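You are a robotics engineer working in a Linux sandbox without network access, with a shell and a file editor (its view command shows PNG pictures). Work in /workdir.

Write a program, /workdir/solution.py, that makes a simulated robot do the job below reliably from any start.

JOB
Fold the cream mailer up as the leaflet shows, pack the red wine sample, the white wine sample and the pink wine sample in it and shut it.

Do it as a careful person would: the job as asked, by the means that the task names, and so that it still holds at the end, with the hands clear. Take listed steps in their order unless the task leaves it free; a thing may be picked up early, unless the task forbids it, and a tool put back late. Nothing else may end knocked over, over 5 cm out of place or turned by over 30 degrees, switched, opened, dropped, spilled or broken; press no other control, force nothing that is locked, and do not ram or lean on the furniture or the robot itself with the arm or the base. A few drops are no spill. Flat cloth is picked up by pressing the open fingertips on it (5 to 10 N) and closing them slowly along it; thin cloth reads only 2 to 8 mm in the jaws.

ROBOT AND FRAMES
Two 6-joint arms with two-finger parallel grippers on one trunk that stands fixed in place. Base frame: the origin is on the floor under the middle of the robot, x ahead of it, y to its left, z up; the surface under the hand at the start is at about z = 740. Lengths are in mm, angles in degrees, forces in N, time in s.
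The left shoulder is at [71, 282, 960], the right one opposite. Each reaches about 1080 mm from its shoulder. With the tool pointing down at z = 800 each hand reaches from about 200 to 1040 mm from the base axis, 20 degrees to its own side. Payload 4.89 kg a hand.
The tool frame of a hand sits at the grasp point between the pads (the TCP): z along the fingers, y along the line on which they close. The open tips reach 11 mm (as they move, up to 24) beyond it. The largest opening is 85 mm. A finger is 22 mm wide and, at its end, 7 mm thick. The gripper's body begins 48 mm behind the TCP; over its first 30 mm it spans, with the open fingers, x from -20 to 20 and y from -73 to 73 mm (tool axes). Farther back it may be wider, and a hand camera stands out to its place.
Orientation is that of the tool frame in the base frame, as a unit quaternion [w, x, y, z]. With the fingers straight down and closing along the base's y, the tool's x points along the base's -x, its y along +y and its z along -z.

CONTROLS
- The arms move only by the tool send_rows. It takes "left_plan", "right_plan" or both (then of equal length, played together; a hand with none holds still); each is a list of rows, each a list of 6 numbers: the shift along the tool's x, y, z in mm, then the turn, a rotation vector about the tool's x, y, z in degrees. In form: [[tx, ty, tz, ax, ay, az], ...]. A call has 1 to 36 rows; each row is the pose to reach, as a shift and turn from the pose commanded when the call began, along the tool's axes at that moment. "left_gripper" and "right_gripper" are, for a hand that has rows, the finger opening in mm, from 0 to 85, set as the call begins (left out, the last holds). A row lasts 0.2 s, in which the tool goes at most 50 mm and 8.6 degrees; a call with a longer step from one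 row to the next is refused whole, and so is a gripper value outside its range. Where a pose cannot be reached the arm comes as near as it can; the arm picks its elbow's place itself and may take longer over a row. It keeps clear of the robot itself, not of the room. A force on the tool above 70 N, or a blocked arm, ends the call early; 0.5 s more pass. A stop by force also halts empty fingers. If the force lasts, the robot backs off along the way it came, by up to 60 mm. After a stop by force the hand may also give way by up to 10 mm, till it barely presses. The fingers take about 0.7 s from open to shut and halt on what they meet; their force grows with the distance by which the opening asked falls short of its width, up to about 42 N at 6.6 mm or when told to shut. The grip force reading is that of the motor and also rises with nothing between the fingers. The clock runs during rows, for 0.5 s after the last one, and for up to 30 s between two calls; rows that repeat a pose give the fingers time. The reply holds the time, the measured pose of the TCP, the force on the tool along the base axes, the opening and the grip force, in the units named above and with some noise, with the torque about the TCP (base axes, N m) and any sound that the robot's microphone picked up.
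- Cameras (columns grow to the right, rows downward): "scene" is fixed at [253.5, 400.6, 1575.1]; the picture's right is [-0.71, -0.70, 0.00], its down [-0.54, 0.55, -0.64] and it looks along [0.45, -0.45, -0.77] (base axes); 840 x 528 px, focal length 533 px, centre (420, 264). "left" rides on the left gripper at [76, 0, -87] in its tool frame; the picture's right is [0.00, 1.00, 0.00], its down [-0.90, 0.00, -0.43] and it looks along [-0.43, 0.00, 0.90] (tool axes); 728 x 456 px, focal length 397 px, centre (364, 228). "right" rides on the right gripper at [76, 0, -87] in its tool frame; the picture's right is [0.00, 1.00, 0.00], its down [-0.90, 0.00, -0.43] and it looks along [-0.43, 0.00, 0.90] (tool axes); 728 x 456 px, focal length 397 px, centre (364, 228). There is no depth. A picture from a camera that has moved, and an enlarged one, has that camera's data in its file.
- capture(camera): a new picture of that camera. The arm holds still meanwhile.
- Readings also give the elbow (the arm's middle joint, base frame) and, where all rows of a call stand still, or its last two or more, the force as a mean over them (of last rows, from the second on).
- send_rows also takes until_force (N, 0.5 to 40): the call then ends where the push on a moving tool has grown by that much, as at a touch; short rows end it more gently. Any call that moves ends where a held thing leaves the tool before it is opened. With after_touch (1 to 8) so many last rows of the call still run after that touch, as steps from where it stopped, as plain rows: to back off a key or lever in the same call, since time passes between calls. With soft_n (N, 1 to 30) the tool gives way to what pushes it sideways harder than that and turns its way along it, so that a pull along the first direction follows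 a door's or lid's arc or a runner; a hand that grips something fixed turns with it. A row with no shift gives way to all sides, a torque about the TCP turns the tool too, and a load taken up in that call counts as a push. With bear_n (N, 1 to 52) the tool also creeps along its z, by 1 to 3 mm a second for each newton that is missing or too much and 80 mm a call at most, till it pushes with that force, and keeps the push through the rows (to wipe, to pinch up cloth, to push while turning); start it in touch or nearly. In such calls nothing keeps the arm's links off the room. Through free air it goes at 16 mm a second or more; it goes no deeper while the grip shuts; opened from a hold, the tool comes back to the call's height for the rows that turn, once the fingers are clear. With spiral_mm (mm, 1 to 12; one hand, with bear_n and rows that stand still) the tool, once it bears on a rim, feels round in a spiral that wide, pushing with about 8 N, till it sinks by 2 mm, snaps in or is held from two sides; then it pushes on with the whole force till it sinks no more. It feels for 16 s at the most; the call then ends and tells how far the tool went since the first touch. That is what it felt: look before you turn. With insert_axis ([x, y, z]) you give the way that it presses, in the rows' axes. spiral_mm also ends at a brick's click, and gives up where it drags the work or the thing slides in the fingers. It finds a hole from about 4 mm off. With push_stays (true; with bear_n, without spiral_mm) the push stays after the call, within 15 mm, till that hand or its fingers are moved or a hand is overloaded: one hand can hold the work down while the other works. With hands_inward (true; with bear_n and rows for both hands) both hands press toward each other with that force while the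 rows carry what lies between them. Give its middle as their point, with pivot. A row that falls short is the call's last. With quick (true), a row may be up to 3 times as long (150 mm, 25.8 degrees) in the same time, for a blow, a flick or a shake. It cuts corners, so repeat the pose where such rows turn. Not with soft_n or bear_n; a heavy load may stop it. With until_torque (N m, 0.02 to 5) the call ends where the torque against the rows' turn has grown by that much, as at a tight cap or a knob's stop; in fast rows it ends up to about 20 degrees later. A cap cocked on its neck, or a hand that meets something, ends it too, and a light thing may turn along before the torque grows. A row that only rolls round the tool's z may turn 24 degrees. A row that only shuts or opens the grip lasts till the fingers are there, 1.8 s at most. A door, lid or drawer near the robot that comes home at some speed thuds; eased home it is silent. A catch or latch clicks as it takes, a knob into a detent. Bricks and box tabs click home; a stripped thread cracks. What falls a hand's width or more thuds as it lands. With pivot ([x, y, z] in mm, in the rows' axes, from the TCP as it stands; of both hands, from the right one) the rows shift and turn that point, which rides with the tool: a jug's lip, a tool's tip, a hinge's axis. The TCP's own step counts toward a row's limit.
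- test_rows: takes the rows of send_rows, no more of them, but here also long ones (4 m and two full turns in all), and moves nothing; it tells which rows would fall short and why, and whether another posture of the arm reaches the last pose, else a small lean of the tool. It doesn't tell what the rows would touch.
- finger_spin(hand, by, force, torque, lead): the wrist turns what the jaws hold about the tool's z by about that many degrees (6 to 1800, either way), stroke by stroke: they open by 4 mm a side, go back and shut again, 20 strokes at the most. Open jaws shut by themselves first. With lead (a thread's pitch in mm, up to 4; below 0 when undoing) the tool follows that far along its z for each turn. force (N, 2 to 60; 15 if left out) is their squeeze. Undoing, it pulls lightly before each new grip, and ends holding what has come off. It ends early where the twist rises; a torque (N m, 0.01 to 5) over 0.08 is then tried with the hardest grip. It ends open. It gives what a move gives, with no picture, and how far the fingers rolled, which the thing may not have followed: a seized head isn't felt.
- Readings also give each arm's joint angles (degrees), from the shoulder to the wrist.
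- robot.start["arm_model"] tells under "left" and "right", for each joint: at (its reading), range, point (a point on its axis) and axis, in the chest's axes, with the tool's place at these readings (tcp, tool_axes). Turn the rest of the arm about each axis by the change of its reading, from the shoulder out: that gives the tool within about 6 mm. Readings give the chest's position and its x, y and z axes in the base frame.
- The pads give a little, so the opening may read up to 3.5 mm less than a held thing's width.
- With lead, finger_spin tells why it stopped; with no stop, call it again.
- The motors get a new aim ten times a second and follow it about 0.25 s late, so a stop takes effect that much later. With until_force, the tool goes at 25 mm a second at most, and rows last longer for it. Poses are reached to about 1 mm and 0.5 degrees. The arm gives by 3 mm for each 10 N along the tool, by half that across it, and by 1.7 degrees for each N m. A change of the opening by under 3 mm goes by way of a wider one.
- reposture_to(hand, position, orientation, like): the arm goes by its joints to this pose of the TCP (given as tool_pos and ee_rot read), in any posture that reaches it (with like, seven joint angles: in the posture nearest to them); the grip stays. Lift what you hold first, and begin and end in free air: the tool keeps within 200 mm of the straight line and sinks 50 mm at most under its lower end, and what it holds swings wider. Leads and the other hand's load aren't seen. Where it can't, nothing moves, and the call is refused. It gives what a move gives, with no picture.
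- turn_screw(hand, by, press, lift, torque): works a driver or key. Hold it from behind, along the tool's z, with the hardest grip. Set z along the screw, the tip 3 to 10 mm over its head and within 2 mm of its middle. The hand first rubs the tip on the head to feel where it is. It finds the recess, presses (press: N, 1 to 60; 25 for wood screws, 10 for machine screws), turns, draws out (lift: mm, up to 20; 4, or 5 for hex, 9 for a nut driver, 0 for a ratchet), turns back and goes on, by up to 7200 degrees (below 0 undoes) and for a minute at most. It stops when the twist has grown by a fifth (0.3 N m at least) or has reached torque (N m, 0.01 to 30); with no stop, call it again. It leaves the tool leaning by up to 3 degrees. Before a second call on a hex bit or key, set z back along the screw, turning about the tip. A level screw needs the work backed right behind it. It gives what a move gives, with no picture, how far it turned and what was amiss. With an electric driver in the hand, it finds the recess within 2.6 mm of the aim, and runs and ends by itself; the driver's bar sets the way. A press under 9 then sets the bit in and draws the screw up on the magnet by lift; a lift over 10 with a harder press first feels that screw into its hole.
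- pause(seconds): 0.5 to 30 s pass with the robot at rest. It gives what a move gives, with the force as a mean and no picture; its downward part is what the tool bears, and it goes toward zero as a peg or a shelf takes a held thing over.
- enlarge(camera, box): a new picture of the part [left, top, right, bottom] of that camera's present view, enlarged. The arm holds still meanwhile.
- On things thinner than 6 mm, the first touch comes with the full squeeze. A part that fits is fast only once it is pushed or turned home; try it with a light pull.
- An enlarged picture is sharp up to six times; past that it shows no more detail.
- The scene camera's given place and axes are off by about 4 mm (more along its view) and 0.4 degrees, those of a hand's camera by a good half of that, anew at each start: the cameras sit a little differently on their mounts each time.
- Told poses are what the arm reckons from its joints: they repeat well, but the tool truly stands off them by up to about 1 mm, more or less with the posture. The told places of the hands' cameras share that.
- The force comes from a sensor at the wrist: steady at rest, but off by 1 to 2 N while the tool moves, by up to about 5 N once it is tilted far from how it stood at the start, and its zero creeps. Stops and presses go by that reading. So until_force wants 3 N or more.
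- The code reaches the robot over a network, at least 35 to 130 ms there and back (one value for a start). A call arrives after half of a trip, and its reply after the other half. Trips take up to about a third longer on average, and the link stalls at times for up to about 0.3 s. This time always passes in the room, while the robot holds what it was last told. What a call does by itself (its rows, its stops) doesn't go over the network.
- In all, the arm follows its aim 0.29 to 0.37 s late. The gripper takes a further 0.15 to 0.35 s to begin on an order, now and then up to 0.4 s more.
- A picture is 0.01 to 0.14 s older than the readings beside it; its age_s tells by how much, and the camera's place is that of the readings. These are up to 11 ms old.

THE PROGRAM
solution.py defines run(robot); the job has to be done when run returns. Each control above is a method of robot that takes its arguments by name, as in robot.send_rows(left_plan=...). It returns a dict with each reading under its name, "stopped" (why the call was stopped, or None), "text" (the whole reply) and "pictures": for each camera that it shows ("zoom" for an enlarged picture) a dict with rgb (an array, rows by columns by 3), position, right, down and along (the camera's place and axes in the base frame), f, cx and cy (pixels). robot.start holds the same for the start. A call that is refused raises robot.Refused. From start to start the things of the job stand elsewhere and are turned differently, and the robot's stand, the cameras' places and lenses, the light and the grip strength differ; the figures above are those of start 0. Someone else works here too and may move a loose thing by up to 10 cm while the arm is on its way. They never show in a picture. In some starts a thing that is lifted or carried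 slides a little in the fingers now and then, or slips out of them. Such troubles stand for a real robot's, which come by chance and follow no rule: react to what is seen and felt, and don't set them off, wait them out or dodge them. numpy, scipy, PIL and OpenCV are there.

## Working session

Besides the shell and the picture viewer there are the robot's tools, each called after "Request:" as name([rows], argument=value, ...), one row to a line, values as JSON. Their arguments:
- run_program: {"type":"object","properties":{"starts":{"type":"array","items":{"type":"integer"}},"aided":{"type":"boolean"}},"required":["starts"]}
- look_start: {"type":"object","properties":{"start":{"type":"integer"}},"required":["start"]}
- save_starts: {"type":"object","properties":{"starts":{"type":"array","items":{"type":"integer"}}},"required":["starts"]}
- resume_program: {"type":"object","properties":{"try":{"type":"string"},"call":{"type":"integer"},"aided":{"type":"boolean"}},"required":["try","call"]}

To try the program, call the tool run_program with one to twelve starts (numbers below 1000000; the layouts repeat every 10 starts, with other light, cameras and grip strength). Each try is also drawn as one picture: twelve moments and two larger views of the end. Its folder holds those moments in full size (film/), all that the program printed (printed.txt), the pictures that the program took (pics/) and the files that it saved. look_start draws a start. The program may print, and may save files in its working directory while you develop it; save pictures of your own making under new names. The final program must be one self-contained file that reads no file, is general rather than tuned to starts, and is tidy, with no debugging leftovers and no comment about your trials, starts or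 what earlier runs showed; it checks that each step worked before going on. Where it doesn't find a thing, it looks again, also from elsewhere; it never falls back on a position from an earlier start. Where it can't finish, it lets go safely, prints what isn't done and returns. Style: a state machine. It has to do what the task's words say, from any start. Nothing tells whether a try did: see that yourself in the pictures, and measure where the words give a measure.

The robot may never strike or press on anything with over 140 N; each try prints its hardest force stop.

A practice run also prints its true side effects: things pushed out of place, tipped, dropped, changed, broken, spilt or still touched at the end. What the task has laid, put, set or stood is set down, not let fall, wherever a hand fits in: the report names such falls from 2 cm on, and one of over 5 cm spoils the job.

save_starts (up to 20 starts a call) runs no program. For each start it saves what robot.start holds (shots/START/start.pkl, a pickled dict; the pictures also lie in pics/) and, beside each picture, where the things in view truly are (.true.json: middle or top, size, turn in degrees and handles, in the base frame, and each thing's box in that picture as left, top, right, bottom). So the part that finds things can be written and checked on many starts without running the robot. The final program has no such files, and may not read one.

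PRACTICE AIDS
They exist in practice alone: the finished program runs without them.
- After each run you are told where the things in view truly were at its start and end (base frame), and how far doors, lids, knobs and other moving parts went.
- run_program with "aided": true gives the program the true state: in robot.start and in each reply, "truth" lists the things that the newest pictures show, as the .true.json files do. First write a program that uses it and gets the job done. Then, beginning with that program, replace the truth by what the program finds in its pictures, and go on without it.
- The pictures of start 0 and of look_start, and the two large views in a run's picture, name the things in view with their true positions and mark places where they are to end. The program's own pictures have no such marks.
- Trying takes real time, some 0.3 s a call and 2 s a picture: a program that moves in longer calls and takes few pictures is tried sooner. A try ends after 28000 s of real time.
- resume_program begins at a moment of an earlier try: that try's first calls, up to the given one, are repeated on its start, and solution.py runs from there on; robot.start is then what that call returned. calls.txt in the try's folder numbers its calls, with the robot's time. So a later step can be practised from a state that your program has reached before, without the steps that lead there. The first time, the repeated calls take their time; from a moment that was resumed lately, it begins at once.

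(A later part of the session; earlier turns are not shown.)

```bash
cd /workdir/dev; cat eyes.py bench.py
```

```text
# ---------------------------------------------------------------- what the things look like

HALF_WIDTH, HALF_LENGTH, WALL = 58.5, 103.2, 65.2   # creases of the mailer's floor; height of a wall
SKIN = 1.5                                          # half the card's thickness


class Shape:
    """Flat convex sheets, each given as {name: (parent, outline)}; its first edge is the crease to its parent."""

    def __init__(self, sheets, skin):
        self.skin, self.creases, self.borders = skin, {}, []
        rim, outward, owner, moved_by = [], [], [], []
        for index, (name, (parent, outline)) in enumerate(sheets.items()):
            corners = np.c_[outline, np.full(len(outline), skin)]
            normals = []
            for a, b in zip(corners, np.roll(corners, -1, axis=0)):
                normal = unit(np.cross(b - a, Z))
                normals.append(normal * np.sign(normal @ (a - corners.mean(0))))
                count = max(1, round(np.linalg.norm(b - a) / 6))
                rim += [a + (b - a) * (k + 0.5) / count for k in range(count)]
                outward += normals[-1:] * count
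                owner += [index] * count
                moved_by += [(name if len(normals) > 1 else '', parent or '')] * count
            self.creases[name] = parent, corners[0], np.cross(Z, normals[0])
            self.borders.append((np.array(normals), np.sum(normals * corners, axis=1)))
        self.rim, self.outward, self.owner, self.moved_by = map(np.array, (rim, outward, owner, moved_by))


def mailer_shape():
    """The flat blank: u across it, v from the front wall toward the lid."""
    def across(*half):
        return [(-half[0][0], half[0][1]), *half, *[(-u, v) for u, v in half[:0:-1]]]

    def strip(u0, v0, u1, v1):
        return [(u0, -v0), (u0, v0), (u1, v1), (u1, -v1)]
    sheets = {'floor': (None, across((HALF_LENGTH, -HALF_WIDTH), (HALF_LENGTH, HALF_WIDTH))),
              'front wall': ('floor', across((100, -HALF_WIDTH), (100, -123.7))),
              'back wall': ('floor', across((100, HALF_WIDTH), (100, 123.7))),
              'lid': ('back wall', across((93, 123.7), (93, 237))),
              'tuck flap': ('lid', across((88.5, 237), (88.5, 279), (82, 292), (69, 297.5)))}
    ear = [(100, 122), (100, 61.5), (151, 61.5), (155, 66), (155, 106), (130, 120)]
    wing = [(92, 231), (92, 126), (101, 127), (111, 131), (121, 138), (141, 161), (149, 174), (149, 211)]
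    for side, name in NAME.items():
        for part, parent, outline in (('front ear', 'front wall', np.multiply(ear, (1, -1))),
                                      ('back ear', 'back wall', ear),
                                      ('wing', 'lid', wing),
                                      ('outer wall', 'floor', strip(HALF_LENGTH, 60, 168.3, 60)),
                                      ('wall top', f'{name} outer wall', strip(168.3, 56.7, 175.1, 56.7)),
                                      ('inner wall', f'{name} wall top', strip(175.1, 56.4, 239, 53.5))):
            sheets[f'{name} {part}'] = parent, np.multiply(outline, (side, 1))
    return Shape(sheets, SKIN)


MAILER = mailer_shape()
BOTTLE = Shape({'body': (None, [(-22, -47.5), (22, -47.5), (22.5, 15), (18.5, 24), (9, 28.5), (-9, 28.5), (-18.5, 24), (-22.5, 15)]),
                'cap': ('body', [(-5, 28.5), (5, 28.5), (6.5, 46.5), (-6.5, 46.5)])}, 8.5)


class Thing:
    """A shape somewhere on the table, with its creases bent by these angles."""

    def __init__(self, shape, place, angles=()):
        self.shape, self.place, self.angles = shape, place, dict(angles)
        frames = {}
        for name, (parent, point, axis) in shape.creases.items():
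            frames[name] = frames[parent] if parent else place
            if self.angles.get(name):
                rotation = turn(axis, self.angles[name])
                frames[name] = frames[name] @ pose(point - rotation @ point, rotation)
        self.frames = np.array(list(frames.values()))

    def changed(self, move=(0, 0, 0), angles=()):
        """The thing after a move (x, y, turn) and with some other angles."""
        place = pose(self.place[:3, 3] + (move[0], move[1], 0), turn(Z, move[2]) @ self.place[:3, :3])
        return Thing(self.shape, place, {**self.angles, **dict(angles)})

    def rim(self, step=0):
        frames = self.frames[self.shape.owner]
        return np.einsum('nij,nj->ni', frames[:, :3, :3], self.shape.rim + step) + frames[:, :3, 3]

    def distance(self, origin, rays):
        """How far each ray goes till it meets the thing."""
        nearest = np.full(len(rays), np.inf)
        for frame, (normals, limits) in zip(self.frames, self.shape.borders):
            start, ways = apply(inv(frame), origin), rays @ frame[:3, :3]
            far = (self.shape.skin - start[2]) / np.where(abs(ways[:, 2]) < 1e-6, 1e-6, ways[:, 2])
            hit = (far > 0) & ((start + far[:, None] * ways) @ normals.T <= limits).all(1)
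            nearest[hit] = np.minimum(nearest, far)[hit]
        return nearest


# ---------------------------------------------------------------- finding them in pictures

class View:
    """A picture of a hand's camera. The table is green; card and bottles are warm; the hand's own fingers are left out."""

    def __init__(self, side, picture, tool, gap):
        self.side = side
        self.camera = self.told = pose(picture['position'], axes(picture['along'], picture['right']))
        self.focal, self.centre = picture['f'], vec(picture['cx'], picture['cy']) - 0.5
        self.rgb = cv2.GaussianBlur(np.asarray(picture['rgb'], np.float32), (0, 0), 0.9)
        self.clear = np.ones(self.rgb.shape[:2], np.float32)
        for way in (-1, 1):
            for link in (((0, -2), (0, 14), (45, -2), (45, 20)), ((38, -2), (45, 34), (85, -gap / 2), (85, 30))):
                corners = [(x, way * (gap / 2 + y), tip_length(gap) + 1 - back) for x in (-13, 13) for back, y in link]
                cv2.fillConvexPoly(self.clear, cv2.convexHull(np.int32(self.project(apply(tool, corners)))), 0)
        red, green, blue = cv2.split(self.rgb)
        self.green = self.clear * np.clip(0.5 + (0.89 * green - red) / (0.12 * green + 4), 0, 1) * (blue < green)
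        self.warm = self.clear * (red > 0.92 * green) * (red - 0.75 * green > 11)
        reddish = (red > 1.27 * green + 4) & (blue > 0.72 * green) | (red > 2 * green + 4) & (blue > 0.5 * green)
        yellow = (blue < 0.62 * green - 4) & (red < 1.27 * green)
        self.wine = self.warm * (reddish | yellow)
        self.gold = self.warm * (blue < 0.48 * red) * (blue < 0.58 * green)

    def project(self, points):
        local = apply(inv(self.camera), points)
        return self.centre + self.focal * local[..., :2] / np.maximum(local[..., 2:], 10)

    def rays(self, pixels):
        ways = np.c_[pixels - self.centre, np.full(len(pixels), self.focal)] @ self.camera[:3, :3].T
        return ways / np.linalg.norm(ways, axis=1, keepdims=True)

    @staticmethod
    def sample(layer, pixels):
        """The layer's values at these pixels; 0 outside the picture."""
        return ndimage.map_coordinates(layer, np.moveaxis(pixels[..., ::-1], -1, 0), order=1)


class Trace:
    """Where a view should show the rim of a thing, or some points of it."""

    def __init__(self, view, thing, some=slice(None)):
        self.view, shape = view, thing.shape
        self.points = thing.rim()[some]
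        pixels = view.project(self.points)
        towards = lambda step: view.project(thing.rim(step)[some]) - pixels
        normals = towards(np.cross(Z, shape.outward))[:, ::-1] * (1, -1)
        normals *= (np.sign(np.sum(normals * towards(shape.outward), axis=1)) / (np.hypot(*normals.T) + 1e-9))[:, None]
        self.normals = normals
        self.pixels = pixels + normals * abs(np.sum(normals * towards(shape.skin * Z), axis=1))[:, None]
        eye = view.camera[:3, 3]
        self.depth = np.linalg.norm(self.points - eye, axis=1)
        framed = (abs(pixels - view.centre) < view.centre - 4).all(1)
        self.seen = framed & (thing.distance(eye, view.rays(pixels)) > self.depth - 4)
        self.outline = self.seen.copy()
        for step in (0.7, 5):
            self.outline[self.outline] = np.isinf(thing.distance(eye, view.rays((self.pixels + step * normals)[self.outline])))

    def across(self, layer, steps):
        return self.view.sample(layer, self.pixels[:, None] + np.asarray(steps)[:, None] * self.normals[:, None])

    def edges(self, reach):
        """Which points of the outline have a step from warm to green within reach, and how far out it lies."""
        steps = np.arange(-reach - 4, reach + 5)
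        green, warm = self.across(self.view.green, steps), self.across(self.view.warm, steps)
        rise = np.maximum(green[:, 3:-1] - green[:, 1:-3], 0)
        merit = rise[:, 2:-2] * warm[:, :-8] * green[:, 7:-1] / (1 + (steps[4:-4] / reach) ** 2)
        weights = np.take_along_axis(rise, merit.argmax(1)[:, None] + np.arange(5), axis=1)
        offsets = steps[4:-4][merit.argmax(1)] + weights @ np.arange(-2, 3) / (weights.sum(1) + 1e-6)
        return self.outline & (merit.max(1) > 0.15), offsets

    def contrast(self):
        """For each point, from 0 to 1, how clearly the colour changes right there; NaN where it is hidden."""
        tones = np.log(12 + np.array([self.across(layer, np.arange(-2, 3)) for layer in cv2.split(self.view.rgb)]))
        change = np.linalg.norm(tones[..., 2:] - tones[..., :-2], axis=0).max(1)
        return np.where(self.seen & (self.across(self.view.clear, [0])[:, 0] > 0.5), np.minimum(change / 0.3, 1), np.nan)


def support(thing, views, slack=1.6, doubt=1):
    """How well the views bear the thing's outline out, to within `slack` mm; under 20 it isn't there."""
    total = 0
    for view in views:
        trace = Trace(view, thing)
        found, offsets = trace.edges(round(5 + 2 * slack))
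        close = found & (abs(offsets - 0.7) < 1.3 + slack * view.focal / trace.depth)
        wrong = trace.outline & ~close & (found | (trace.across(view.green, [-3 - 2 * slack])[:, 0] > 0.5))
        total += close.sum() - doubt * wrong.sum()
    return total


def search(thing, views, span, step, turns):
    """The best of all moves on a grid: warm just inside the outline, green just outside."""
    line = np.arange(-span, span + 1, step)
    shifts = np.stack(np.meshgrid(line, line, 0), axis=-1).reshape(-1, 1, 3)
    middle, score = thing.place[:3, 3], np.zeros((len(turns), len(shifts)))
    for k, angle in enumerate(turns):
        for view in views:
            trace = Trace(view, thing.changed((0, 0, angle)))
            chosen = np.flatnonzero(trace.outline)[::1 + step // 5]
            pixels, depth = trace.pixels[chosen], trace.depth[chosen, None]
            aside = trace.normals[chosen] * 0.7 * step * view.focal / depth
            inner, outer = (view.project(view.camera[:3, 3] + depth * view.rays(pixels + s * aside) + shifts) for s in (-1, 1))
            score[k] += (view.sample(view.warm, inner) * view.sample(view.green, outer) - 0.5 * view.sample(view.green, inner)).sum(1)
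    k, best = np.unravel_index(score.argmax(), score.shape)
    return thing.changed((*shifts[best, 0, :2], turns[k]))


def scan(thing, views, name, angles):
    """The thing with this crease at that angle which puts the part's rim on the clearest edges."""
    def clarity(guess):
        return sum(np.nansum(Trace(view, guess, (thing.shape.moved_by == name).any(1)).contrast() - 0.4) for view in views)
    return max((thing.changed(angles={name: angle}) for angle in angles), key=clarity)


def fit(thing, views, free=(), mounts=None):
    """Moves the thing, and bends its free creases, till its outline lies on the edges in the views.

    Its unknowns: x, y, turn, the pixels by which blur swells the outline, the creases and, with mounts (a dict
    in which they are noted), how each camera sits on its hand."""
    sides = list(NAME) if mounts is not None else []
    spread = np.r_[30, 30, 8, 1, [6] * len(free), [2.5, 2.5, 2.5, 0.25, 0.25, 0.25] * len(sides)]

    def varied(change):
        for side, c in zip(sides, change[4 + len(free):].reshape(-1, 6)):
            mounts[side] = pose(c[:3], Rotation.from_rotvec(c[3:], degrees=True).as_matrix())
            for view in views:
                if view.side == side:
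                    view.camera = view.told @ mounts[side]
        return thing.changed(change, {name: thing.angles.get(name, 0) + c for name, c in zip(free, change[4:])})

    def misfit(change, marks):
        rim = varied(change).rim()
        gaps = [np.sum((view.project(rim[found]) - goal) * normals, axis=1) for view, found, goal, normals in marks]
        return np.r_[np.concatenate(gaps) + change[3], 2 * change / spread]
    change = np.zeros(len(spread))
    for reach in (20, 12, 7, 4, 3):
        marks = []
        for view in views:
            trace = Trace(view, varied(change))
            found, offsets = trace.edges(reach)
            goal = view.project(trace.points) + offsets[:, None] * trace.normals
            marks.append((view, found, goal[found], trace.normals[found]))
        change = least_squares(misfit, change, args=(marks,), loss='cauchy', f_scale=reach / 3, x_scale=spread, max_nfev=6).x
    return varied(change)


class Chart:
    """A level plane as the views show it, in cells; the whole table, unless a place and a size are given."""

    def __init__(self, views, height=0, place=pose((850, 0, TABLE)), size=(450, 800), cell=4):
        self.views, self.cell = views, cell
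        self.points = apply(place, np.mgrid[-size[0]:size[0]:cell, -size[1]:size[1]:cell, height:height + 1][..., 0].transpose(1, 2, 0))

    def layer(self, name):
        return np.max([view.sample(getattr(view, name), view.project(self.points)) for view in self.views], axis=0)

    def share(self, name, outer, inner=-1):
        """For each cell, which share of the ring round it is of this colour."""
        reach = outer // self.cell
        radius = np.hypot(*np.mgrid[-reach:reach + 1, -reach:reach + 1]) * self.cell
        ring = np.float32((radius > inner) & (radius <= outer))
        return cv2.filter2D(self.layer(name), -1, ring / ring.sum(), borderType=cv2.BORDER_CONSTANT)


def table_edge(views, y):
    """The x at which the green begins, near this y."""
    x, y = np.meshgrid(np.arange(450.0, 800.0), np.arange(y - 450, y + 450, 6), indexing='ij')
    points = np.stack([x, y, np.full(x.shape, TABLE)], axis=-1)
    rise = sum(np.diff(view.sample(view.green, view.project(points)), axis=0).sum(1) for view in views)
    return x[ndimage.gaussian_filter1d(rise, 1.5).argmax(), 0] + 0.5


def wine_of(bottle, views):
    """Tells a bottle by its colour against the white of the label close by, which lies in the same light."""
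    def sample(view, layer, spots):
        return view.sample(layer, view.project(apply(bottle.place, np.c_[spots, np.full(len(spots), 16)])))
    glass = [(u, v) for u in range(-12, 13, 3) for v in (17, 20, 23)] + [(u, v) for u in (-20, 20) for v in range(-42, 15, 4)]
    label = [np.clip(glass, (-u, -36 + v), (u, 6 - v)) for u, v in ((9, 2), (13, 0), (11, 5))]
    view = max(views, key=lambda view: sample(view, view.wine, glass).sum())
    red, green, blue = (np.median((1 + sample(view, layer, glass)) / (1 + np.max([sample(view, layer, spots) for spots in label], axis=0)))
                        for layer in cv2.split(view.rgb))
    if green < red < 0.62:
        return 'red'
    if blue < 0.72 * green:
        return 'white'
    return 'pink' if red > 1.1 * green else None


def find_bottles(views, edge):
    """The bottles that lie on the table in these views, by their wine."""
    chart, bottles = Chart(views, 12), {}
    score = chart.share('wine', 40) * (chart.share('green', 80, 60) + 0.1) * (chart.points[..., 0] > edge + 15)
    for _ in range(6):
        if score.max() < 0.03:
            break
        middle = chart.points.reshape(-1, 3)[score.argmax()]
        score[np.linalg.norm(chart.points - middle, axis=-1) < 55] = 0
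        bottle = search(Thing(BOTTLE, pose((*middle[:2], TABLE))), views, 36, 4, range(0, 360, 12))
        ways = [fit(Thing(BOTTLE, bottle.place @ way), views) for way in (np.eye(4), pose((0, -18, 0), turn(Z, 180)))]
        bottle = max(ways, key=lambda way: support(way, views))
        if support(bottle, views) >= 16 and wine_of(bottle, views):
            bottles.setdefault(wine_of(bottle, views), bottle)
    return bottles


def bottle_face(across, along, margin=0):
    return (abs(across) < 22.5 + margin) & (along > -47.5 - margin) & (along < 26 + margin - np.maximum(abs(across) - 12, 0))


def bottles_in(mailer, views):
    """The bottles that lie in the open box, by their wine: each shows as a frame of its colour round a label, with a gold cap."""
    chart, bottles = Chart(views, 19, mailer.place, (94, 57), 1), {}
    seen, looks = 0, 1e-3
    for view in views:
        ways = chart.points - view.camera[:3, 3]
        free = mailer.distance(view.camera[:3, 3], ways.reshape(-1, 3)).reshape(ways.shape[:2]) > 1
        seen, looks = seen + free * [view.sample(layer, view.project(chart.points)) for layer in (view.wine, view.gold)], looks + free
    (wine, gold), stencils, weights = np.float32(seen / looks), {}, {}
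    match = lambda layer, stencil: cv2.filter2D(layer, -1, stencil, borderType=cv2.BORDER_CONSTANT)
    cells = apply(inv(mailer.place), chart.points)[..., :2]
    for angle in range(0, 360, 4):
        across, along = np.tensordot(turn(Z, -angle)[:2, :2], np.mgrid[-54:55, -54:55], 1)
        label, cap = (abs(across) < 18) & (abs(along + 14) < 27), (abs(across) < 6) & (abs(along - 40) < 7)
        frame = bottle_face(across, along) & ~label
        stencils[angle] = frame / frame.sum() - 0.6 * label / label.sum()
        rim = (BOTTLE.rim @ turn(Z, angle).T)[:, :2]
        fitting = ((cells + rim.min(0) > (-99, -60)) & (cells + rim.max(0) < (99, 60))).all(-1)
        weights[angle] = fitting * (1 + match(gold, cap / cap.sum()))
    for _ in range(3):
        scores = {angle: weights[angle] * match(wine, stencil) for angle, stencil in stencils.items()}
        angle = max(scores, key=lambda angle: scores[angle].max())
        if scores[angle].max() < 0.28:
            break
        bottle = Thing(BOTTLE, pose(chart.points.reshape(-1, 3)[scores[angle].argmax()] - 16 * Z, turn(Z, angle) @ mailer.place[:3, :3]))
        wine[bottle_face(*apply(inv(bottle.place), chart.points).transpose(2, 0, 1)[:2], 5)] = 0
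        if wine_of(bottle, views):
            bottles.setdefault(wine_of(bottle, views), bottle)
    return bottles


# ---------------------------------------------------------------- the work place

# Parts that don't stand out against the table, and the angles at which they are looked for.
SCANNED = {'front wall': range(0, 80, 3), 'ear': range(0, 100, 3), 'wing': (0, 4, 8, *range(78, 100, 2)), 'lid': range(0, 104, 2)}


def tilted(elevation, heading):
    """A way of pointing: `elevation` below level, `heading` from +v toward -u."""
    return vec(-sind(heading) * cosd(elevation), cosd(heading) * cosd(elevation), -sind(elevation))


class Bench:
    """The arms, and what is known of the table. Places on the mailer are (u, v, height) from the middle of its floor."""

    def __init__(self, robot):
        self.arms = Arms(robot)
        self.mounts = {side: np.eye(4) for side in NAME}
        self.mailer = self.edge = self.room = None
        self.bottles, self.expected = {}, {}
        self.views = []

    @property
    def box(self):
        return self.mailer.place

    def at(self, side, point, z, x, gap=0, corner=(0, 0)):
        """The tool pose that puts the fingertips at a point of the box; written for the right hand."""
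        mirror = vec(side, 1, 1)
        rotation = axes(mirror * z, mirror * x)
        tip = vec(corner[0], side * corner[1], tip_length(gap))
        return self.box @ pose(mirror * point - rotation @ tip, rotation)

    def touch(self, side, point, way, z, x):
        """The pose in which the shut fingers' leading corner is at `point` when they push along `way`."""
        along = axes(z, x).T @ unit(way)
        return self.at(side, point, z, x, 0, np.clip(3 * along[:2], -1, 1) * (11, 7))

    def squared(self, x):
        return pose((x, self.box[1, 3], TABLE), turn(Z, -90))

    def clear_of(self, side, *where):
        """Like `at`, but as if the mailer lay square and near, however it is turned."""
        return self.squared(min(self.box[0, 3], 770)) @ inv(self.box) @ self.at(side, *where)

    def watching(self, side, shift=0):
        return self.clear_of(side, vec(190 + shift, -30 - shift, 310 + shift), tilted(72, 66), tilted(0, 246))

    def view(self, side):
        a = self.arms
        picture = a.robot.capture(camera=NAME[side])['pictures'][NAME[side]]
        view = View(side, picture, a.measured(side), a.gap(side))
        view.camera = view.told @ self.mounts[side]
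        return view

    def overview(self, shift=0):
        """Pictures of the whole table, with the hands turned this way and that."""
        views = []
        for x, y, elevation, roll in ((680, 360, 78, 30), (680, 200, 66, -30), (750, 200, 90, -60)):
            facing = axes(tilted(elevation, -90), -X)
            self.arms.play({side: [pose((x - shift, -side * (y + shift), TABLE + 360), turn(Z, side * roll) @ facing)]
                            for side in NAME}, {side: 0 for side in NAME}, rest=1)
            views += [self.view(side) for side in NAME]
        return views

    def calibrate(self, blank, views):
        """Fits the flat blank to the views and, with it, how each camera sits on its hand."""
        mounts = {}
        blank = fit(blank, views, mounts=mounts)
        require(support(blank, views) > 100 and min(support(blank, [view]) for view in views) > -5, 'the flat mailer is not to be seen')
        self.mailer, self.mounts = blank, mounts

    def locate(self, views, expected, turned):
        """The mailer as the views show it: its creases may be as expected, as they were, or between."""
        before = self.mailer.angles
        guesses = [self.mailer.changed(angles={name: share * angle + (1 - share) * before.get(name, 0)
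                                               for name, angle in expected.items()}) for share in (1, 0.5, 0)[:1 + 2 * bool(expected)]]
        guesses.append(search(guesses[0], views, 120, 12, range(-turned, turned + 1, 5)))
        free = [name for name, angle in guesses[0].angles.items() if angle > 10 and name.endswith('wall')]
        found = max((fit(guess, views, free) for guess in guesses), key=lambda found: support(found, views))
        for name in expected:
            for part, angles in SCANNED.items():
                if name.endswith(part):
                    found = scan(found, views, name, angles)
        return found

    def observe(self, sides=(LEFT, RIGHT)):
        """Takes these hands up to look at the mailer; failing that, from farther off and however it is turned."""
        for shift, turned in ((0, 30), (50, 180)):
            self.arms.play({side: [self.watching(side, shift)] for side in sides}, {side: 0 for side in sides}, rest=1)
            self.views = [self.view(side) for side in sides]
            found = self.locate(self.views, self.expected, turned)
            if support(found, self.views) >= 20:
                self.mailer, self.expected = found, {}
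                return
        raise Setback('the mailer is not to be seen')

    def fold(self, expected, action, *arguments):
        """Does what should leave the creases at these angles, and looks at what came of it."""
        self.expected = expected
        action(*arguments)
        self.observe()

    def confirm(self, *sides):
        """A last look from where the hands are, just before they touch the mailer."""
        require(support(self.mailer, [self.view(side) for side in sides], 3.5, 2) >= 0, 'the mailer has been moved')

    def angle(self, name, side=None):
        return self.mailer.angles.get(f'{NAME[side]} {name}' if side else name, 0)

    def withdraw(self):
        """Sets down what is carried, lets go of the card and takes both hands up."""
        a = self.arms
        if a.carrying and a.gap(a.carrying) > 30:
            side, a.carrying = a.carrying, None
            a.move(side, [a.shifted(side, (TABLE + 12 - a.aim[side][2, 3]) * Z)], until_force=6)
            a.move(side, [a.aim[side]], grip=56, rest=3)
        a.carrying = None
        for side in list(a.pressing):
            a.unpress(side)
        for side in NAME:
            if a.aim[side][2, 3] < TABLE + 290:
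                if 1.5 < a.gap(side) < 30:
                    a.move(side, [a.aim[side]], grip=70, rest=3)
                a.move(side, [a.aim[side] @ pose((0, 0, -80))], speed=25, strict=False)
                x, _, z = a.aim[side][:3, 3]
                a.move(side, [a.shifted(side, (np.clip(x, 520, 820) - x, 0, max(0, TABLE + 300 - z)))], speed=25, strict=False)
```

```bash
cd /workdir/dev; cat st.py
```

```text
# ---------------------------------------------------------------- bringing the blank to the table's edge

OVERHANG = 28.0                                     # from the table's edge to the middle of the floor
MIDDLE = vec(0, 50, 0)                              # of the flat blank
TRAILING_EDGES = ((88.5, 258, -1, 0), (205, -55, 0, 1), (-205, 55, 0, -1), (-155, -86, 1, 0), (149, 192, -1, 0), (115, -121, 0, 1))


class Placing(Bench):
    def sliding(self, side, points):
        """How many of these points an upright fingertip can follow at table height, without running into the table's edge."""
        beyond = points[:, 0] - self.edge
        near = np.hypot(points[:, 0] - 60, points[:, 1] + side * 420) < 905
        climbing = np.r_[abs(beyond[0]) < 20, (np.diff(beyond) > 0) & (beyond[1:] > -20) & (beyond[:-1] < 15)]
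        return int(np.cumprod(near & ~climbing).sum())

    def feel_table(self, side, low):
        """Lowers a fingertip to the table; gives the height at which it slides with a light push."""
        a = self.arms
        if low[0, 3] < self.edge:
            a.move(side, [low])
            return -5
        a.move(side, [low], speed=2, until_force=3)
        return a.measured(side)[2, 3] - tip_length(0) - TABLE - 0.5

    def route(self, goal):
        return [blend(self.box, goal, share, MIDDLE) for share in np.linspace(0, 1, 9)]

    def swept(self, goal):
        """Points that the blank's rim may pass on its way, turned first or on the way."""
        turned = pose(apply(self.box, MIDDLE), goal[:3, :3]) @ pose(-MIDDLE)
        legs = [(self.box, goal)] if self.can_pull(goal) else [(self.box, goal), (self.box, turned), (turned, goal)]
        return np.vstack([Thing(MAILER, blend(*leg, share, MIDDLE)).rim() for leg in legs for share in np.linspace(0, 1, 20)])

    def can_pull(self, goal):
        nooks = np.array([[apply(p, (side * 165, 70, 0)) for side in NAME] for p in self.route(goal)])
        forward = np.einsum('psk,pk->ps', nooks[:-1] - nooks[1:], [p[:3, 1] for p in self.route(goal)[1:]])
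        return forward.min() > -0.1 and all(self.sliding(s, nooks[:, i]) == len(nooks) for i, s in enumerate(NAME))

    def pull_blank(self, goal):
        """Pulls the flat blank to the goal with a fingertip in the nook behind each side wall."""
        a = self.arms

        def finger(side, blank, room, height):
            return blank @ pose([side * (162 + room), 71 + room, height + tip_length(0)], axes(-Z, -Y))
        a.play({s: [finger(s, self.box, 7, 60)] for s in NAME}, {LEFT: 0, RIGHT: 0}, rest=1)
        self.confirm(LEFT, RIGHT)
        a.play({s: [finger(s, self.box, 7, 6)] for s in NAME}, speed=25)
        level = {s: self.feel_table(s, finger(s, self.box, 7, -5)) for s in NAME}
        a.play({s: [finger(s, p, 0.7, level[s]) for p in self.route(goal)] for s in NAME}, speed=16, rest=1)
        a.play({s: [finger(s, goal, 6, 3), finger(s, goal, 6, 130)] for s in NAME})
        self.mailer = Thing(MAILER, goal)

    def turn_blank(self, degrees):
        """Pins the blank's middle with one hand and pushes an edge round it with the other."""
        a = self.arms
        sense = np.sign(degrees)
        spun = [self.box @ pose(MIDDLE) @ pose((0, 0, 0), turn(Z, t)) @ pose(-MIDDLE)
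                for t in np.linspace(0, degrees, int(abs(degrees) / 4) + 2)]

        def stroke(side, point, way):
            tips = np.array([apply(p, point - 15 * way) for p in spun])
            aside = np.cumprod(side * (apply(self.box, MIDDLE) - tips)[:, 1] > 100).sum()
            return spun[:min(aside, self.sliding(side, tips))]
        edges = [(vec(sense * u, v, 0), vec(sense * du, dv, 0)) for u, v, du, dv in TRAILING_EDGES]
        side, point, way = max(((s, *e) for s in NAME for e in edges), key=lambda c: len(stroke(*c)))
        poses = stroke(side, point, way)
        require(len(poses) > 1, 'no edge of the blank can be pushed round')
        x = max((X, -X, Y, -Y), key=lambda d: -(poses[len(poses) // 2][:3, :3] @ d)[0])
        half = 11 if abs(x @ way) > 0.5 else 7
        finger = lambda blank, room, height: blank @ pose(point - way * (half + room) + (height + tip_length(0)) * Z, axes(-Z, x))
        slant = vec(0, -side * 0.4, -1)
        pin = lambda height: pose(apply(self.box, MIDDLE) + (height + 4) * Z - tip_length(0) * unit(slant), axes(slant, -X))
        a.play({side: [finger(self.box, 10, 60)], -side: [pin(60)]}, {LEFT: 0, RIGHT: 0}, rest=1)
        self.confirm(LEFT, RIGHT)
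        a.play({side: [finger(self.box, 10, 6)], -side: [pin(7)]}, speed=25)
        a.press(-side, 14)
        level = self.feel_table(side, finger(self.box, 10, -5))
        a.move(side, [finger(p, 0, level) for p in poses], speed=18, until_force=25)
        reached = min(poses, key=lambda p: apart(finger(p, 0, level), a.aim[side])[0])
        a.unpress(-side)
        a.play({side: [finger(reached, 8, 4), finger(reached, 8, 130)], -side: [pin(15), pin(130)]})
        self.mailer = Thing(MAILER, reached)

    def overhangs(self):
        """Whether a finger can get under the front of both side walls, while the floor's middle is well on the table."""
        corners = apply(self.box, [(-208, 0, 0), (0, 0, 0), (208, 0, 0)])[:, 0] - self.edge
        return corners.max() < 40 and corners[1] > 21 and abs(heading_of(self.box) + 90) < 5

    def shove(self, goal):
        """Pushes the mailer straight to or from the table's edge by the rims of its flat side walls."""
        a = self.arms
        way = 1 if goal[0, 3] > self.box[0, 3] else -1

        def finger(side, blank, room, height):
            return blank @ pose([side * 215, -way * (62 + room), height + tip_length(0)], axes(-Z, side * X))
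        a.play({s: [finger(s, self.box, 8, 130), finger(s, self.box, 8, 6)] for s in NAME}, {LEFT: 0, RIGHT: 0})
        level = {s: self.feel_table(s, finger(s, self.box, 8, -5)) for s in NAME}
        a.play({s: [finger(s, p, 0, level[s]) for p in self.route(goal)] for s in NAME}, speed=10, rest=1)
        a.play({s: [finger(s, goal, 6, 3), finger(s, goal, 6, 130)] for s in NAME})
        self.mailer = Thing(MAILER, goal, self.mailer.angles)


# ---------------------------------------------------------------- folding the box

ROLLED = {'outer wall': 90, 'wall top': 91, 'inner wall': 89, 'front ear': 90, 'back ear': 90}
SPRUNG = {'outer wall': 49, 'wall top': 39, 'inner wall': 68, 'front ear': 82, 'back ear': 82}


def sided(side, angles):
    return {f'{NAME[side]} {name}': angle for name, angle in angles.items()}


def swing(angle, radius):
    """Where the outer face of a panel is, `radius` from its crease: (outward, up)."""
    return vec(radius * cosd(angle) + SKIN * sind(angle), SKIN + radius * sind(angle) - SKIN * cosd(angle))


class Folding(Bench):
    def hold_floor(self, side, lengthwise=False):
        if lengthwise:
            gap, hold = 50, lambda h: self.at(side, vec(30, 19, h), -Z, -Y, 50)
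        else:
            gap, hold = 32, lambda h: self.at(side, vec(42, 0, h), tilted(72, 90), X, 32, (11, 0))
        self.arms.move(side, [hold(130)], grip=gap, rest=1)
        self.confirm(-side)
        self.arms.move(side, [hold(8)])
        self.arms.press(side, 26)

    def let_go(self, side):
        a = self.arms
        a.unpress(side)
        a.move(side, [a.shifted(side, 140 * Z)])

    def under_front(self, u, out, up, elevation=35, heading=12, angle=0):
        return self.touch(LEFT, vec(u, -out, up), vec(0, sind(angle), cosd(angle)), tilted(elevation, heading), -Z)

    def off_front(self, u, up):
        return self.under_front(u, 136, up, 42, 25)

    def loosen_back(self):
        a = self.arms
        hold = lambda h: self.at(RIGHT, vec(15, 84, h), -Z, -Y, 80)
        lift = lambda angle: self.under_front(35, *(swing(angle, 165) - (HALF_WIDTH, 0)), angle=angle)
        a.play({RIGHT: [hold(120), hold(8)],
                LEFT: [self.under_front(80, 145, 60, 55, 20), self.off_front(35, -18)]}, {LEFT: 0, RIGHT: 80})
        a.press(RIGHT, 26)
        a.move(LEFT, [lift(-7)] + [lift(t) for t in range(0, 61, 5)], speed=18)
        a.move(LEFT, [lift(t) for t in range(50, 9, -10)] + [self.off_front(35, 20)])

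    def behind_lid(self, angle, radius=130, u=122, elevation=None, heading=None):
        """The right fingertip on the outside of the back wall or lid, when these stand at this angle."""
        out, up = swing(angle, radius)
        roll = min(angle, 90)
        way = tilted(elevation or 25 + max(0, angle - 50) / 3, heading or 90 + max(0, angle - 40) / 3)
        return self.touch(RIGHT, vec(u, HALF_WIDTH + out, up), vec(0, -sind(angle), cosd(angle)), way,
                          vec(0, -sind(roll), cosd(roll)))

    def back_wall(self):
        a, push = self.arms, self.behind_lid
        hold = lambda v, h: self.at(LEFT, vec(5, v, h), tilted(38, 0), -Z, 70, (11, 0))
        low = lambda t, u=80: push(t, 55, u, 42 + max(0, t - 100) / 4, 105 - max(0, t - 100) / 3)
        aside = self.at(RIGHT, vec(200, 130, 160), tilted(50, 80), -Y)
        a.unpress(RIGHT)
        a.play({RIGHT: [a.shifted(RIGHT, 130 * Z), aside],
                LEFT: [self.under_front(20, 140, 110), hold(-8, 70)]}, {LEFT: 70})
        a.move(LEFT, [hold(-8, 8)], speed=15)
        a.press(LEFT, 30)
        a.move(RIGHT, [push(30, u=200), push(10, u=175), push(10)], grip=0, speed=30)
        a.move(RIGHT, [push(t) for t in range(20, 101, 10)] + [push(100, 130, 80, 42, 110), low(98)], speed=20)
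        a.move(RIGHT, [low(t) for t in (106, 114, 122, 130, 136, 140)], speed=12, rest=1)
        a.move(RIGHT, [low(t) for t in (120, 100, 80, 65)] + [low(65, 200), aside], speed=25)
        a.unpress(LEFT)
        a.move(LEFT, [hold(-40, 60), self.under_front(100, 110, 150, 55, 20)])

    def before_front(self, angle):
        out, up = swing(angle, 51)
        share = max(0, angle - 40) / 100
        return self.under_front(60, HALF_WIDTH + out, up, 35 + 17 * share, 12 + 18 * share, angle)

    def front_wall(self):
        a, push = self.arms, self.before_front
        self.hold_floor(RIGHT, lengthwise=True)
        a.move(LEFT, [self.under_front(120, 145, 90, 55, 20), self.off_front(60, -18)])
        a.move(LEFT, [push(t) for t in [-18, *range(0, 141, 10), 142]], speed=15, rest=1)
        a.move(LEFT, [push(t) for t in (120, 100, 80, 60)] + [self.under_front(140, 100, 110, 55, 50)])
        self.let_go(RIGHT)

    def ears(self, side):
        a = self.arms
        self.hold_floor(-side)
        for end in (-1, 1):
            def push(angle, radius=43, rise=0):
                out, inward = swing(angle, radius) - (0, SKIN)
                lean, height = 68, np.interp(angle, (0, 90), (33, 21))
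                v = HALF_WIDTH + height * cosd(lean) - inward * sind(lean)
                up = SKIN + height * sind(lean) + inward * cosd(lean)
                normal = vec(-sind(angle), -end * cosd(angle), 0)
                heading = 90 + end * np.interp(angle, (0, 60, 150), (12, 0, -18))
                return self.touch(side, vec(100 + out, end * v, up + rise), normal, tilted(35, heading), -Y)
            start = [push(-20, 110, 60), push(-20, 100), push(-20)]
            a.move(side, start, grip=0)
            a.move(side, [push(t) for t in range(0, 161, 10)], speed=10, rest=1)
            a.move(side, [push(t) for t in (130, 100, 70)] + [push(50, 60), self.at(side, vec(200, 0, 90), tilted(35, 90), -Y)])
        self.let_go(-side)

    def outer_wall(self, side):
        a = self.arms

        def push(angle, v=min(-40, self.edge - apply(self.box, (side * 208, 0, 0))[0] - 9)):
            out, up = swing(angle, 105)
            return self.touch(side, vec(HALF_LENGTH + out, v, up), vec(-sind(angle), 0, cosd(angle)), tilted(35, 15), -Z)
        self.hold_floor(-side)
        a.move(side, [self.at(side, vec(215, -85, 70), tilted(55, 20), -Y), push(-9, -75), push(-9)], grip=0)
        a.move(side, [push(t) for t in range(0, 97, 8)], speed=15, rest=1)
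        a.move(side, [push(t) for t in (80, 60, 40, 30)] + [push(30, -80), self.at(side, vec(260, -90, 150), tilted(55, 20), -Y)])
        self.let_go(-side)

    def stand_walls(self, side):
        """Bears on the top edges of two ears and draws them together: that stands the front and back walls upright."""
        a = self.arms
        over = lambda height, gap: self.at(side, vec(np.interp(gap, (18, 78), (98, 105)), 0, height), -Z, X, gap)
        a.move(side, [over(140, 78)], grip=78, rest=1)
        self.confirm(-side)
        a.move(side, [over(76, 78)])
        a.move(side, [over(66, 78)], speed=4)
        borne = 0
        for gap, height in ((66, 63), (54, 60), (42, 57), (30, 53), (18, 49.5)):
            a.move(side, [over(height, gap)], grip=gap, rest=2)
            borne = max(borne, a.read(side, 'force')[2])
        require(borne > 3, 'the ears were not felt under the fingers')

    def inner_finger(self, side, u, up, elevation=90, gap=52):
        """The pose in which the inner finger's pad edge is at (u, up)."""
        return self.at(side, vec(u, 0, up), tilted(elevation, 90), -Y, gap, (0, gap / 2))

    def roll_wall(self, side):
        """Stands a side wall up and rolls its inner half over the ears, down into the box."""
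        a = self.arms
        finger = lambda *place: self.inner_finger(side, *place)

        def rising(angle):
            out, up = swing(angle, 115) + 7 * vec(sind(angle), -cosd(angle))
            return finger(HALF_LENGTH + out, up, 35)

        def over(angle):
            radius = 46
            return finger(HALF_LENGTH - radius * sind(angle) + 9 * cosd(angle),
                          WALL + SKIN + radius * cosd(angle) + 2 * sind(angle), 35 + 55 * angle / 90)

        def cupping(angle, elevation):
            out, up = swing(angle, 55) + 52 * vec(-sind(elevation), cosd(elevation))
            return finger(HALF_LENGTH + 3 + out, up, elevation)
        if self.angle('inner wall', side) < 30:
            start, path = rising(31), [rising(t) for t in range(36, 91, 9)] + [over(t) for t in range(0, 91, 10)]
        else:
            start, path = finger(165, 75, 35), [cupping(t, 35) for t in range(42, 91, 12)] + [cupping(90, e) for e in range(46, 91, 11)]
        self.expected = sided(side, SPRUNG)
        a.move(side, [finger(275, 130, 35), finger(255, 75, 35), start], grip=52)
        require(not a.move(side, path + [finger(57, 55), finger(57, 28)], speed=12, until_force=20),
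                f'the {NAME[side]} inner wall is caught on something')

    def astride_wall(self, side, u, up, gap, lean):
        """Like `inner_finger`, with the hand leaning toward the front, so that its palm comes near the wall's top."""
        return self.at(side, vec(u, 0.85 * lean, up), tilted(90 - lean, 0), -Y, gap, (0, gap / 2))

    def lock_wall(self, side):
        """Pinches the inner wall against the outer one and bears on their top with the palm, till the tabs click home. Keeps hold."""
        a = self.arms
        pinch = lambda height: self.astride_wall(side, 94.5, height, 10, 35)
        clicks = a.clicks
        for _ in range(5):
            for gap, u, up, lean in ((44, 60, 21, 0), (36, 68, 19, 10), (28, 75, 21, 25), (18, 84, 24, 35)):
                a.move(side, [self.astride_wall(side, u, up, gap, lean)], grip=gap, rest=2)
                require(a.read(side, 'force')[2] < 25, f'the {NAME[side]} inner wall is caught on something')
            a.move(side, [pinch(23)], grip=0, rest=2)
            if a.gap(side) < 13:
                a.move(side, [pinch(23)], grip=8, rest=2)
                a.move(side, [pinch(-3)], speed=3, rest=2)
                a.move(side, [pinch(14)], speed=4)
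            if a.clicks > clicks:
                a.move(side, [pinch(14)], grip=0, rest=2)
                self.mailer, self.expected = self.mailer.changed(angles={**sided(side, ROLLED), 'front wall': 85, 'back wall': 85}), {}
                return
        raise Setback(f'the {NAME[side]} inner wall does not click into its slots')

    def grasp_wall(self, side):
        a = self.arms
        over = lambda height: self.astride_wall(side, 85, height, 30, 0)
        a.move(side, [over(150)], grip=30, rest=1)
        self.confirm(-side)
        a.move(side, [over(80)])
        require(not a.move(side, [over(10)], until_force=8), 'the fingers met something beside the wall')
        a.move(side, [a.aim[side]], grip=0)
        require(6 < a.gap(side) < 13, f'the {NAME[side]} wall is not in the fingers')

    def carry_box(self, goal):
        """Takes the box by its side walls to the goal, sets it down and lets go."""
        a = self.arms
        move = goal @ inv(self.box)
        a.play({s: [a.shifted(s, 5 * Z), pose(5 * Z) @ move @ a.aim[s], move @ a.aim[s]] for s in NAME}, speed=20, rest=1)
        self.mailer = Thing(MAILER, goal, self.mailer.angles)
        a.play({s: [a.aim[s]] for s in NAME}, {s: 30 for s in NAME}, rest=3)
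        a.play({s: [a.shifted(s, 90 * Z), self.astride_wall(s, 85, 150, 30, 0)] for s in NAME})
```

```bash
cd /workdir/dev; cat pk.py lid.py
```

```text
# ---------------------------------------------------------------- the bottles

WINES = ('red', 'white', 'pink')
BERTH = 62.0                                        # how far from the middle the two outer bottles lie in the box
BODY = -9.0                                         # middle of a bottle's body, from the middle of its length
UPRIGHT_GRASPS = ((12, 0), (16, 0), (21, 0))        # (lean, skew); these fit into the box
FAR_GRASPS = [(lean, skew) for lean in (15, 25, 35, 45) for skew in (0, 15, -15, 30, -30)]


def grasp(bottle, end, lean, skew=0, height=0):
    """The tool pose on a lying bottle; the camera is toward this end, and the hand leans that way."""
    z = vec(0, -end * sind(lean), -cosd(lean))
    return bottle @ pose((0, BODY, 0), turn(Z, skew)) @ pose((height + 3 + 11 * sind(lean)) * Z - tip_length(46) * z, axes(z, end * Y))


class Packing(Bench):
    def hand_for(self, wine):
        return LEFT if self.bottles[wine].place[1, 3] > self.box[1, 3] else RIGHT

    def choose_grasp(self, side, bottle, grasps):
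        """The first of these grasps that the hand reaches with its camera toward the robot, or None."""
        homeward = unit(vec(60, -side * 420, TABLE) - bottle[:3, 3]) @ bottle[:3, 1]
        ends = [end for end in sorted((1, -1), key=lambda end: -end * homeward) if end * homeward > -0.3]
        for lean, skew in grasps:
            for end in ends:
                if self.arms.reaches(side, [grasp(bottle, end, lean, skew, height) for height in (100, -5)]):
                    return end, lean, skew

    def sight(self, side, wine):
        """Where the hand's camera shows the bottle. A faint outline will do where it lay before."""
        views, before = [self.view(side)], self.bottles.pop(wine)
        seen = find_bottles(views, self.edge).get(wine) or fit(before, views)
        require(support(seen, views) >= 10, f'the {wine} wine is not where it was')
        self.bottles[wine] = seen
        return seen.place

    def pick(self, side, wine, grasps):
        """Takes the bottle up, after a look from above and another from close by; gives the grasp."""
        a = self.arms
        for _ in range(3):
            bottle = self.bottles[wine].place
            hold = self.choose_grasp(side, bottle, grasps)
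            require(hold, f'the {wine} wine is out of reach')
            over = lambda height: grasp(bottle, *hold, height)
            if a.aim[side][2, 3] > TABLE + 200:
                a.move(side, [self.beside(side, 300)])
            for height in (100, 28):
                a.move(side, [over(height)], grip=85 if hold[2] else 66, rest=1)
                seen = self.sight(side, wine)
                shift, turned = apart(seen, bottle)
                if shift > 15 or turned > 10:
                    a.move(side, [over(100)])
                    break
                bottle = seen
            else:
                a.move(side, [over(22)])
                require(not a.move(side, [over(0)], until_force=8), f'the fingers met something beside the {wine} wine')
                a.move(side, [over(0)], grip=0)
                require(41 < a.gap(side) < 50, f'the {wine} wine is not in the fingers')
                a.carrying = side
                del self.bottles[wine]
                a.move(side, [over(22)], speed=12)
                return hold[:2]
        raise Setback(f'the {wine} wine keeps moving')

    def release(self, side, low):
        a = self.arms
        a.move(side, [low], speed=4, rest=1)
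        a.carrying = None
        a.move(side, [low], grip=50, rest=3)

    def beside(self, side, height):
        return self.clear_of(side, vec(300, 0, height), tilted(78, 0), -Y)

    def off_lane(self, points, lane):
        """How far these points lie outside the lane, where card and hands come low while the box is folded."""
        u, v = lane - points[..., 1], points[..., 0] - self.edge - OVERHANG
        return abs(u) - np.where(u > 0, np.interp(v, (260, 400), (343, 200)), np.interp(v, (60, 100, 190, 300), (330, 305, 305, 200)))

    def free_spot(self, wine, lane, taken):
        """The nearest place on the bottle's side of the lane where it lies free and is easy to reach, or None."""
        points, clear = self.room
        middle = self.bottles[wine].place[:3, 3]
        side = LEFT if middle[1] > lane else RIGHT
        spots = points[clear & (self.off_lane(points - 48 * X, lane) > 35) & (side * (lane - points[..., 1]) > 0)
                       & (np.hypot(points[..., 0] - 60, points[..., 1] + side * 420) < 870) & (points[..., 0] > self.edge + 80)]
        for obstacle, room in [(taken, 70)] + [(bottle.rim(), 85) for other, bottle in self.bottles.items() if other != wine]:
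            spots = spots[KDTree(obstacle[:, :2]).query(spots[:, :2])[0] > room]
        return min(spots, key=lambda spot: np.linalg.norm(spot - middle), default=None)

    def move_aside(self, wine, lane, taken):
        """Carries a bottle low over the table to a free place beside the lane."""
        a, side = self.arms, LEFT if self.bottles[wine].place[1, 3] > lane else RIGHT
        spot = self.free_spot(wine, lane, taken)
        require(spot is not None, f'there is no free place for the {wine} wine')
        end, lean = self.pick(side, wine, FAR_GRASPS)
        lying = pose(spot, turn(Z, 90 * end))
        a.move(side, [grasp(lying, end, lean, 0, 22), grasp(lying, end, lean, 0, 10)], speed=30)
        self.release(side, grasp(lying, end, lean, 0, -0.5))
        self.bottles[wine] = Thing(BOTTLE, lying)
        a.move(side, [a.shifted(side, 120 * Z), self.beside(side, 300)])

    def slid(self, side, bottle):
        """How far the carried bottle is from where it should be, along its length."""
        views = [self.view(side)]
        seen = fit(search(Thing(BOTTLE, bottle), views, 20, 4, [0]), views)
        return (inv(bottle) @ seen.place)[1, 3] if support(seen, views) >= 10 else 0

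    def lay(self, side, end, lean, way):
        """Takes the carried bottle round the lid and over a side wall, lays it down and pushes it this way to its berth."""
        a = self.arms
        lying = lambda u, height: self.box @ pose((u, 4, 3 + height), turn(Z, 90 + 90 * end))
        there = apply(inv(self.box), a.aim[side][:3, 3])
        wide = pose(self.box[:3, 0] * side * max(0, 260 - side * there[0])) @ a.aim[side]
        a.move(side, [wide, grasp(lying(side * 240, 22), end, lean)], speed=35, rest=1)
        slid = self.slid(side, lying(side * 240, 22))
        self.confirm(-side)
        over = lambda u, height: grasp(lying(u, height) @ pose((0, -slid, 0)), end, lean)
        a.move(side, [over(side * 185, 82), over(26 * way, 82), over(26 * way, 26)], speed=35)
        require(not a.move(side, [over(26 * way, 5)], until_force=8), 'something lies in the berth')
        self.release(side, over(26 * way, -0.5))
        a.move(side, [over(26 * way, 26)], speed=12)
        if way:
            self.nudge(side, lying(26 * way, 0), way)
        self.leave_box(side)

    def in_box(self, side, u, v, height):
        return self.at(side, vec(side * u, v, height), tilted(78, 0), -Y)

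    def enter_box(self, side):
        self.arms.move(side, [self.in_box(side, side * 150, -5, 200), self.in_box(side, 0, -5, 100)], grip=0, rest=1)
        self.confirm(-side)

    def leave_box(self, side):
        self.arms.move(side, [self.in_box(side, 0, -5, 100), self.in_box(side, side * 150, -5, 200)])

    def nudge(self, side, bottle, way):
        """Lowers the shut fingers beside a bottle in the box and pushes it this way to its berth."""
        a = self.arms
        u, v, _ = apply(inv(self.box) @ bottle, (0, BODY, 0))
        a.move(side, [self.in_box(side, u - way * 42, v, 30)], grip=0, speed=25, rest=2)
        require(not a.move(side, [self.in_box(side, u - way * 42, v, 8)], until_force=8), 'the fingers came down on a bottle')
        a.move(side, [self.in_box(side, way * (BERTH - 35), v, 8)], speed=8, rest=1)
        a.move(side, [self.in_box(side, way * (BERTH - 44), v, 8), self.in_box(side, way * (BERTH - 44), v, 40)], speed=15)

    def drag(self, side, bottle, shift, degrees=0):
        """Bears on a bottle with the shut fingers, leaning away from the nearest side wall, and slides it."""
        a = self.arms
        start = apply(bottle, (0, BODY, 17))
        u = apply(inv(self.box), start)[0]
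        z = self.box[:3, 0] * np.interp(u, (-130, -100, -60, 60, 100, 130), (0.3, 0, -0.3, 0.3, 0, -0.3)) - Z
        def finger(share, height):
            rotation = turn(Z, (share - 0.5) * degrees) @ axes(z, -self.box[:3, 1])
            return pose(start + share * shift + height * Z - tip_length(0) * rotation[:, 2], rotation)
        a.move(side, [finger(0, 90), finger(0, 26)], grip=0)
        require(a.move(side, [finger(0, -6)], until_force=4), 'the bottle was not felt under the fingers')
        level = (apply(a.measured(side), tip_length(0) * Z) - start)[2] - 2.5
        a.move(side, [finger(0, level)] * 2 + [finger(1, level)], speed=6, rest=1)
        a.move(side, [finger(1, 90)], speed=25)

    def crowding(self, wine):
        """The shift that makes room for the fingers beside a bottle on the table; None if there is room."""
        bottle = self.bottles[wine].place
        near = [self.mailer.rim()] + [other.rim() for name, other in self.bottles.items() if name != wine]
        across, along, height = apply(inv(bottle), np.vstack(near)).T
        close = (abs(along - BODY) < 40) & (abs(across) < np.interp(height, (20, 65), (46, 80))) & (6 < height) & (height < 100)
        if close.any():
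            return bottle[:3, 0] * -60 * np.sign(across[close].sum())


# ---------------------------------------------------------------- the lid

LID = 113.3
HOLD, STRADDLE = 30, 32                             # the fingers lead the lid this far from the flap's crease, and this far apart
TUCKED = 124                                        # the flap is bent this far on its way into the box
FLAP_AT_REST = 46                                   # and springs back to this when it is free
ENTERED = 20                                        # with the lid no farther open, the flap is behind the front wall


class Shutting(Bench):
    def opening(self):
        """How far the lid stands open."""
        return 180 - self.angle('back wall') - self.angle('lid')

    def on_lid(self, opening, along, inward, u=0.0):
        """A point that rides with the lid, when that stands open by this angle."""
        lean = self.angle('back wall')
        return vec(u, HALF_WIDTH + WALL * cosd(lean) - along * cosd(opening) - inward * sind(opening),
                   SKIN + WALL * sind(lean) + along * sind(opening) - inward * cosd(opening))

    def on_flap(self, opening, fold, along, outward, u=0.0):
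        return self.on_lid(opening, LID + along * cosd(fold) + outward * sind(fold), along * sind(fold) - outward * cosd(fold), u)

    def on_flap_edge(self, side, along, gap=3, fold=0):
        """The fingers astride the tuck flap, their tips this far from its crease."""
        point = lambda *where: self.on_flap(self.opening(), fold, *where)
        return self.at(side, point(along, 0, 10 + along / 2), (point(0, 0) - point(1, 0)) * cosd(30) - X * sind(30), X, gap)

    def off_lid(self, side, fold=0):
        """The way from over the tuck flap out to the side."""
        clear = self.on_flap_edge(side, 90, 45, fold)
        return [clear, pose(self.box[:3, 0] * side * 100 + 30 * Z) @ clear]

    def hold_lid(self, side):
        a = self.arms
        a.move(side, self.off_lid(side)[::-1], grip=45)
        self.confirm(-side)
        a.move(side, [self.on_flap_edge(side, 20)])
        a.move(side, [a.aim[side]], grip=0)
        require(1 < a.gap(side) < 6, 'the tuck flap is not in the fingers')

    def wing(self, side):
        """Bends a wing so far that it springs back square to the lid, which the other hand holds."""
        a = self.arms

        def push(angle, radius=43, along=68):
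            out, inward = swing(angle, radius) - (0, SKIN)
            heading = 90 + np.interp(angle, (0, 60, 150), (12, 0, -18))
            return self.touch(side, self.on_lid(self.opening(), along, inward, 92 + out), vec(-sind(angle), -cosd(angle), 0),
                              tilted(35, heading), -Y)
        self.hold_lid(-side)
        a.move(side, [push(-20, 150, 120), push(-20, 100), push(-20)], grip=0)
        a.move(side, [push(t) for t in [*range(0, 161, 10), 168]], speed=12, rest=1)
        a.move(side, [push(t) for t in (150, 125, 100, 75)] + [push(70, 90), self.at(side, vec(250, -20, 200), tilted(50, 90), -Y)], speed=25)
        a.move(-side, [a.aim[-side]], grip=45, rest=2)
        a.move(-side, self.off_lid(-side))

    def backstop(self, room=1.0, u=25, height=48):
        """The right fingertips behind the back wall."""
        return self.touch(RIGHT, vec(u, HALF_WIDTH + 2 + 48 * cosd(self.angle('back wall')) + room, height), -Y, tilted(30, 115), -Y)

    def back_box(self):
        self.arms.move(RIGHT, [self.backstop(25, 190, 90), self.backstop(14)], grip=0)
        self.arms.move(RIGHT, [self.backstop()], speed=6)

    def crease_flap(self):
        """Bends the tuck flap forward, while the other hand keeps the box from sliding back."""
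        a = self.arms
        hold = lambda fold: self.on_flap_edge(LEFT, 20, 3, fold)
        self.hold_lid(LEFT)
        self.back_box()
        a.move(LEFT, [hold(t) for t in np.linspace(5, self.opening(), 18)], speed=20, rest=1)
        a.move(LEFT, [hold(t) for t in (82, 70, 58, 48)], speed=20)
        a.move(LEFT, [a.aim[LEFT]], grip=35, rest=2)
        a.play({LEFT: self.off_lid(LEFT, 48), RIGHT: [self.backstop(14), self.backstop(25, 190, 90)]})

    def astride(self, opening, fold, room=0):
        """The left hand over the lid's corner: one fingertip on the outside of the flap, the other behind the lid."""
        z = tilted(min(opening + 90 - fold / 2, np.interp(opening, (80, 96), (95, 75))), 0)
        return self.at(LEFT, self.on_flap(opening, fold, HOLD, SKIN + room), z, X, STRADDLE, (0, STRADDLE / 2))

    def on_top(self, opening, elevation):
        """The left hand with its farther fingertip on the lid."""
        point = self.on_lid(opening, LID - HOLD, -SKIN)
        return self.at(LEFT, point, tilted(elevation, 0), X, STRADDLE, (0, -STRADDLE / 2 - 7 * (elevation > 90 + opening)))

    def close_lid(self):
        """Bends the flap in, leads the lid down till the flap is behind the front wall, and presses it home."""
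        a = self.arms
        opening, fold = self.opening(), FLAP_AT_REST
        start = self.astride(opening, fold, 14) if opening > ENTERED else self.on_top(ENTERED, 95)
        a.move(LEFT, [pose(50 * Z) @ start], grip=STRADDLE)
        self.confirm(RIGHT)
        self.back_box()
        a.move(LEFT, [start])
        if opening > ENTERED:
            lower = max(opening - 25, 40)
            a.move(LEFT, [self.astride(opening + (lower - opening) * share, fold + (TUCKED - fold) * share)
                          for share in np.linspace(0.04, 1, 6)], speed=12)
            a.move(LEFT, [self.astride(t, TUCKED) for t in np.linspace(lower, ENTERED, 10)[1:]], speed=8)
            a.move(LEFT, [self.on_top(ENTERED, elevation) for elevation in (65, 80, 95)], speed=8)
        a.move(LEFT, [self.on_top(t, 100) for t in (14, 10, 6, 2, -2)], speed=4, rest=3)
        a.move(LEFT, [a.shifted(LEFT, 12 * Z)], speed=4)
        a.play({LEFT: [a.shifted(LEFT, 60 * Z), a.shifted(LEFT, 120 * Z)], RIGHT: [self.backstop(14), self.backstop(25, 190, 90)]})
```

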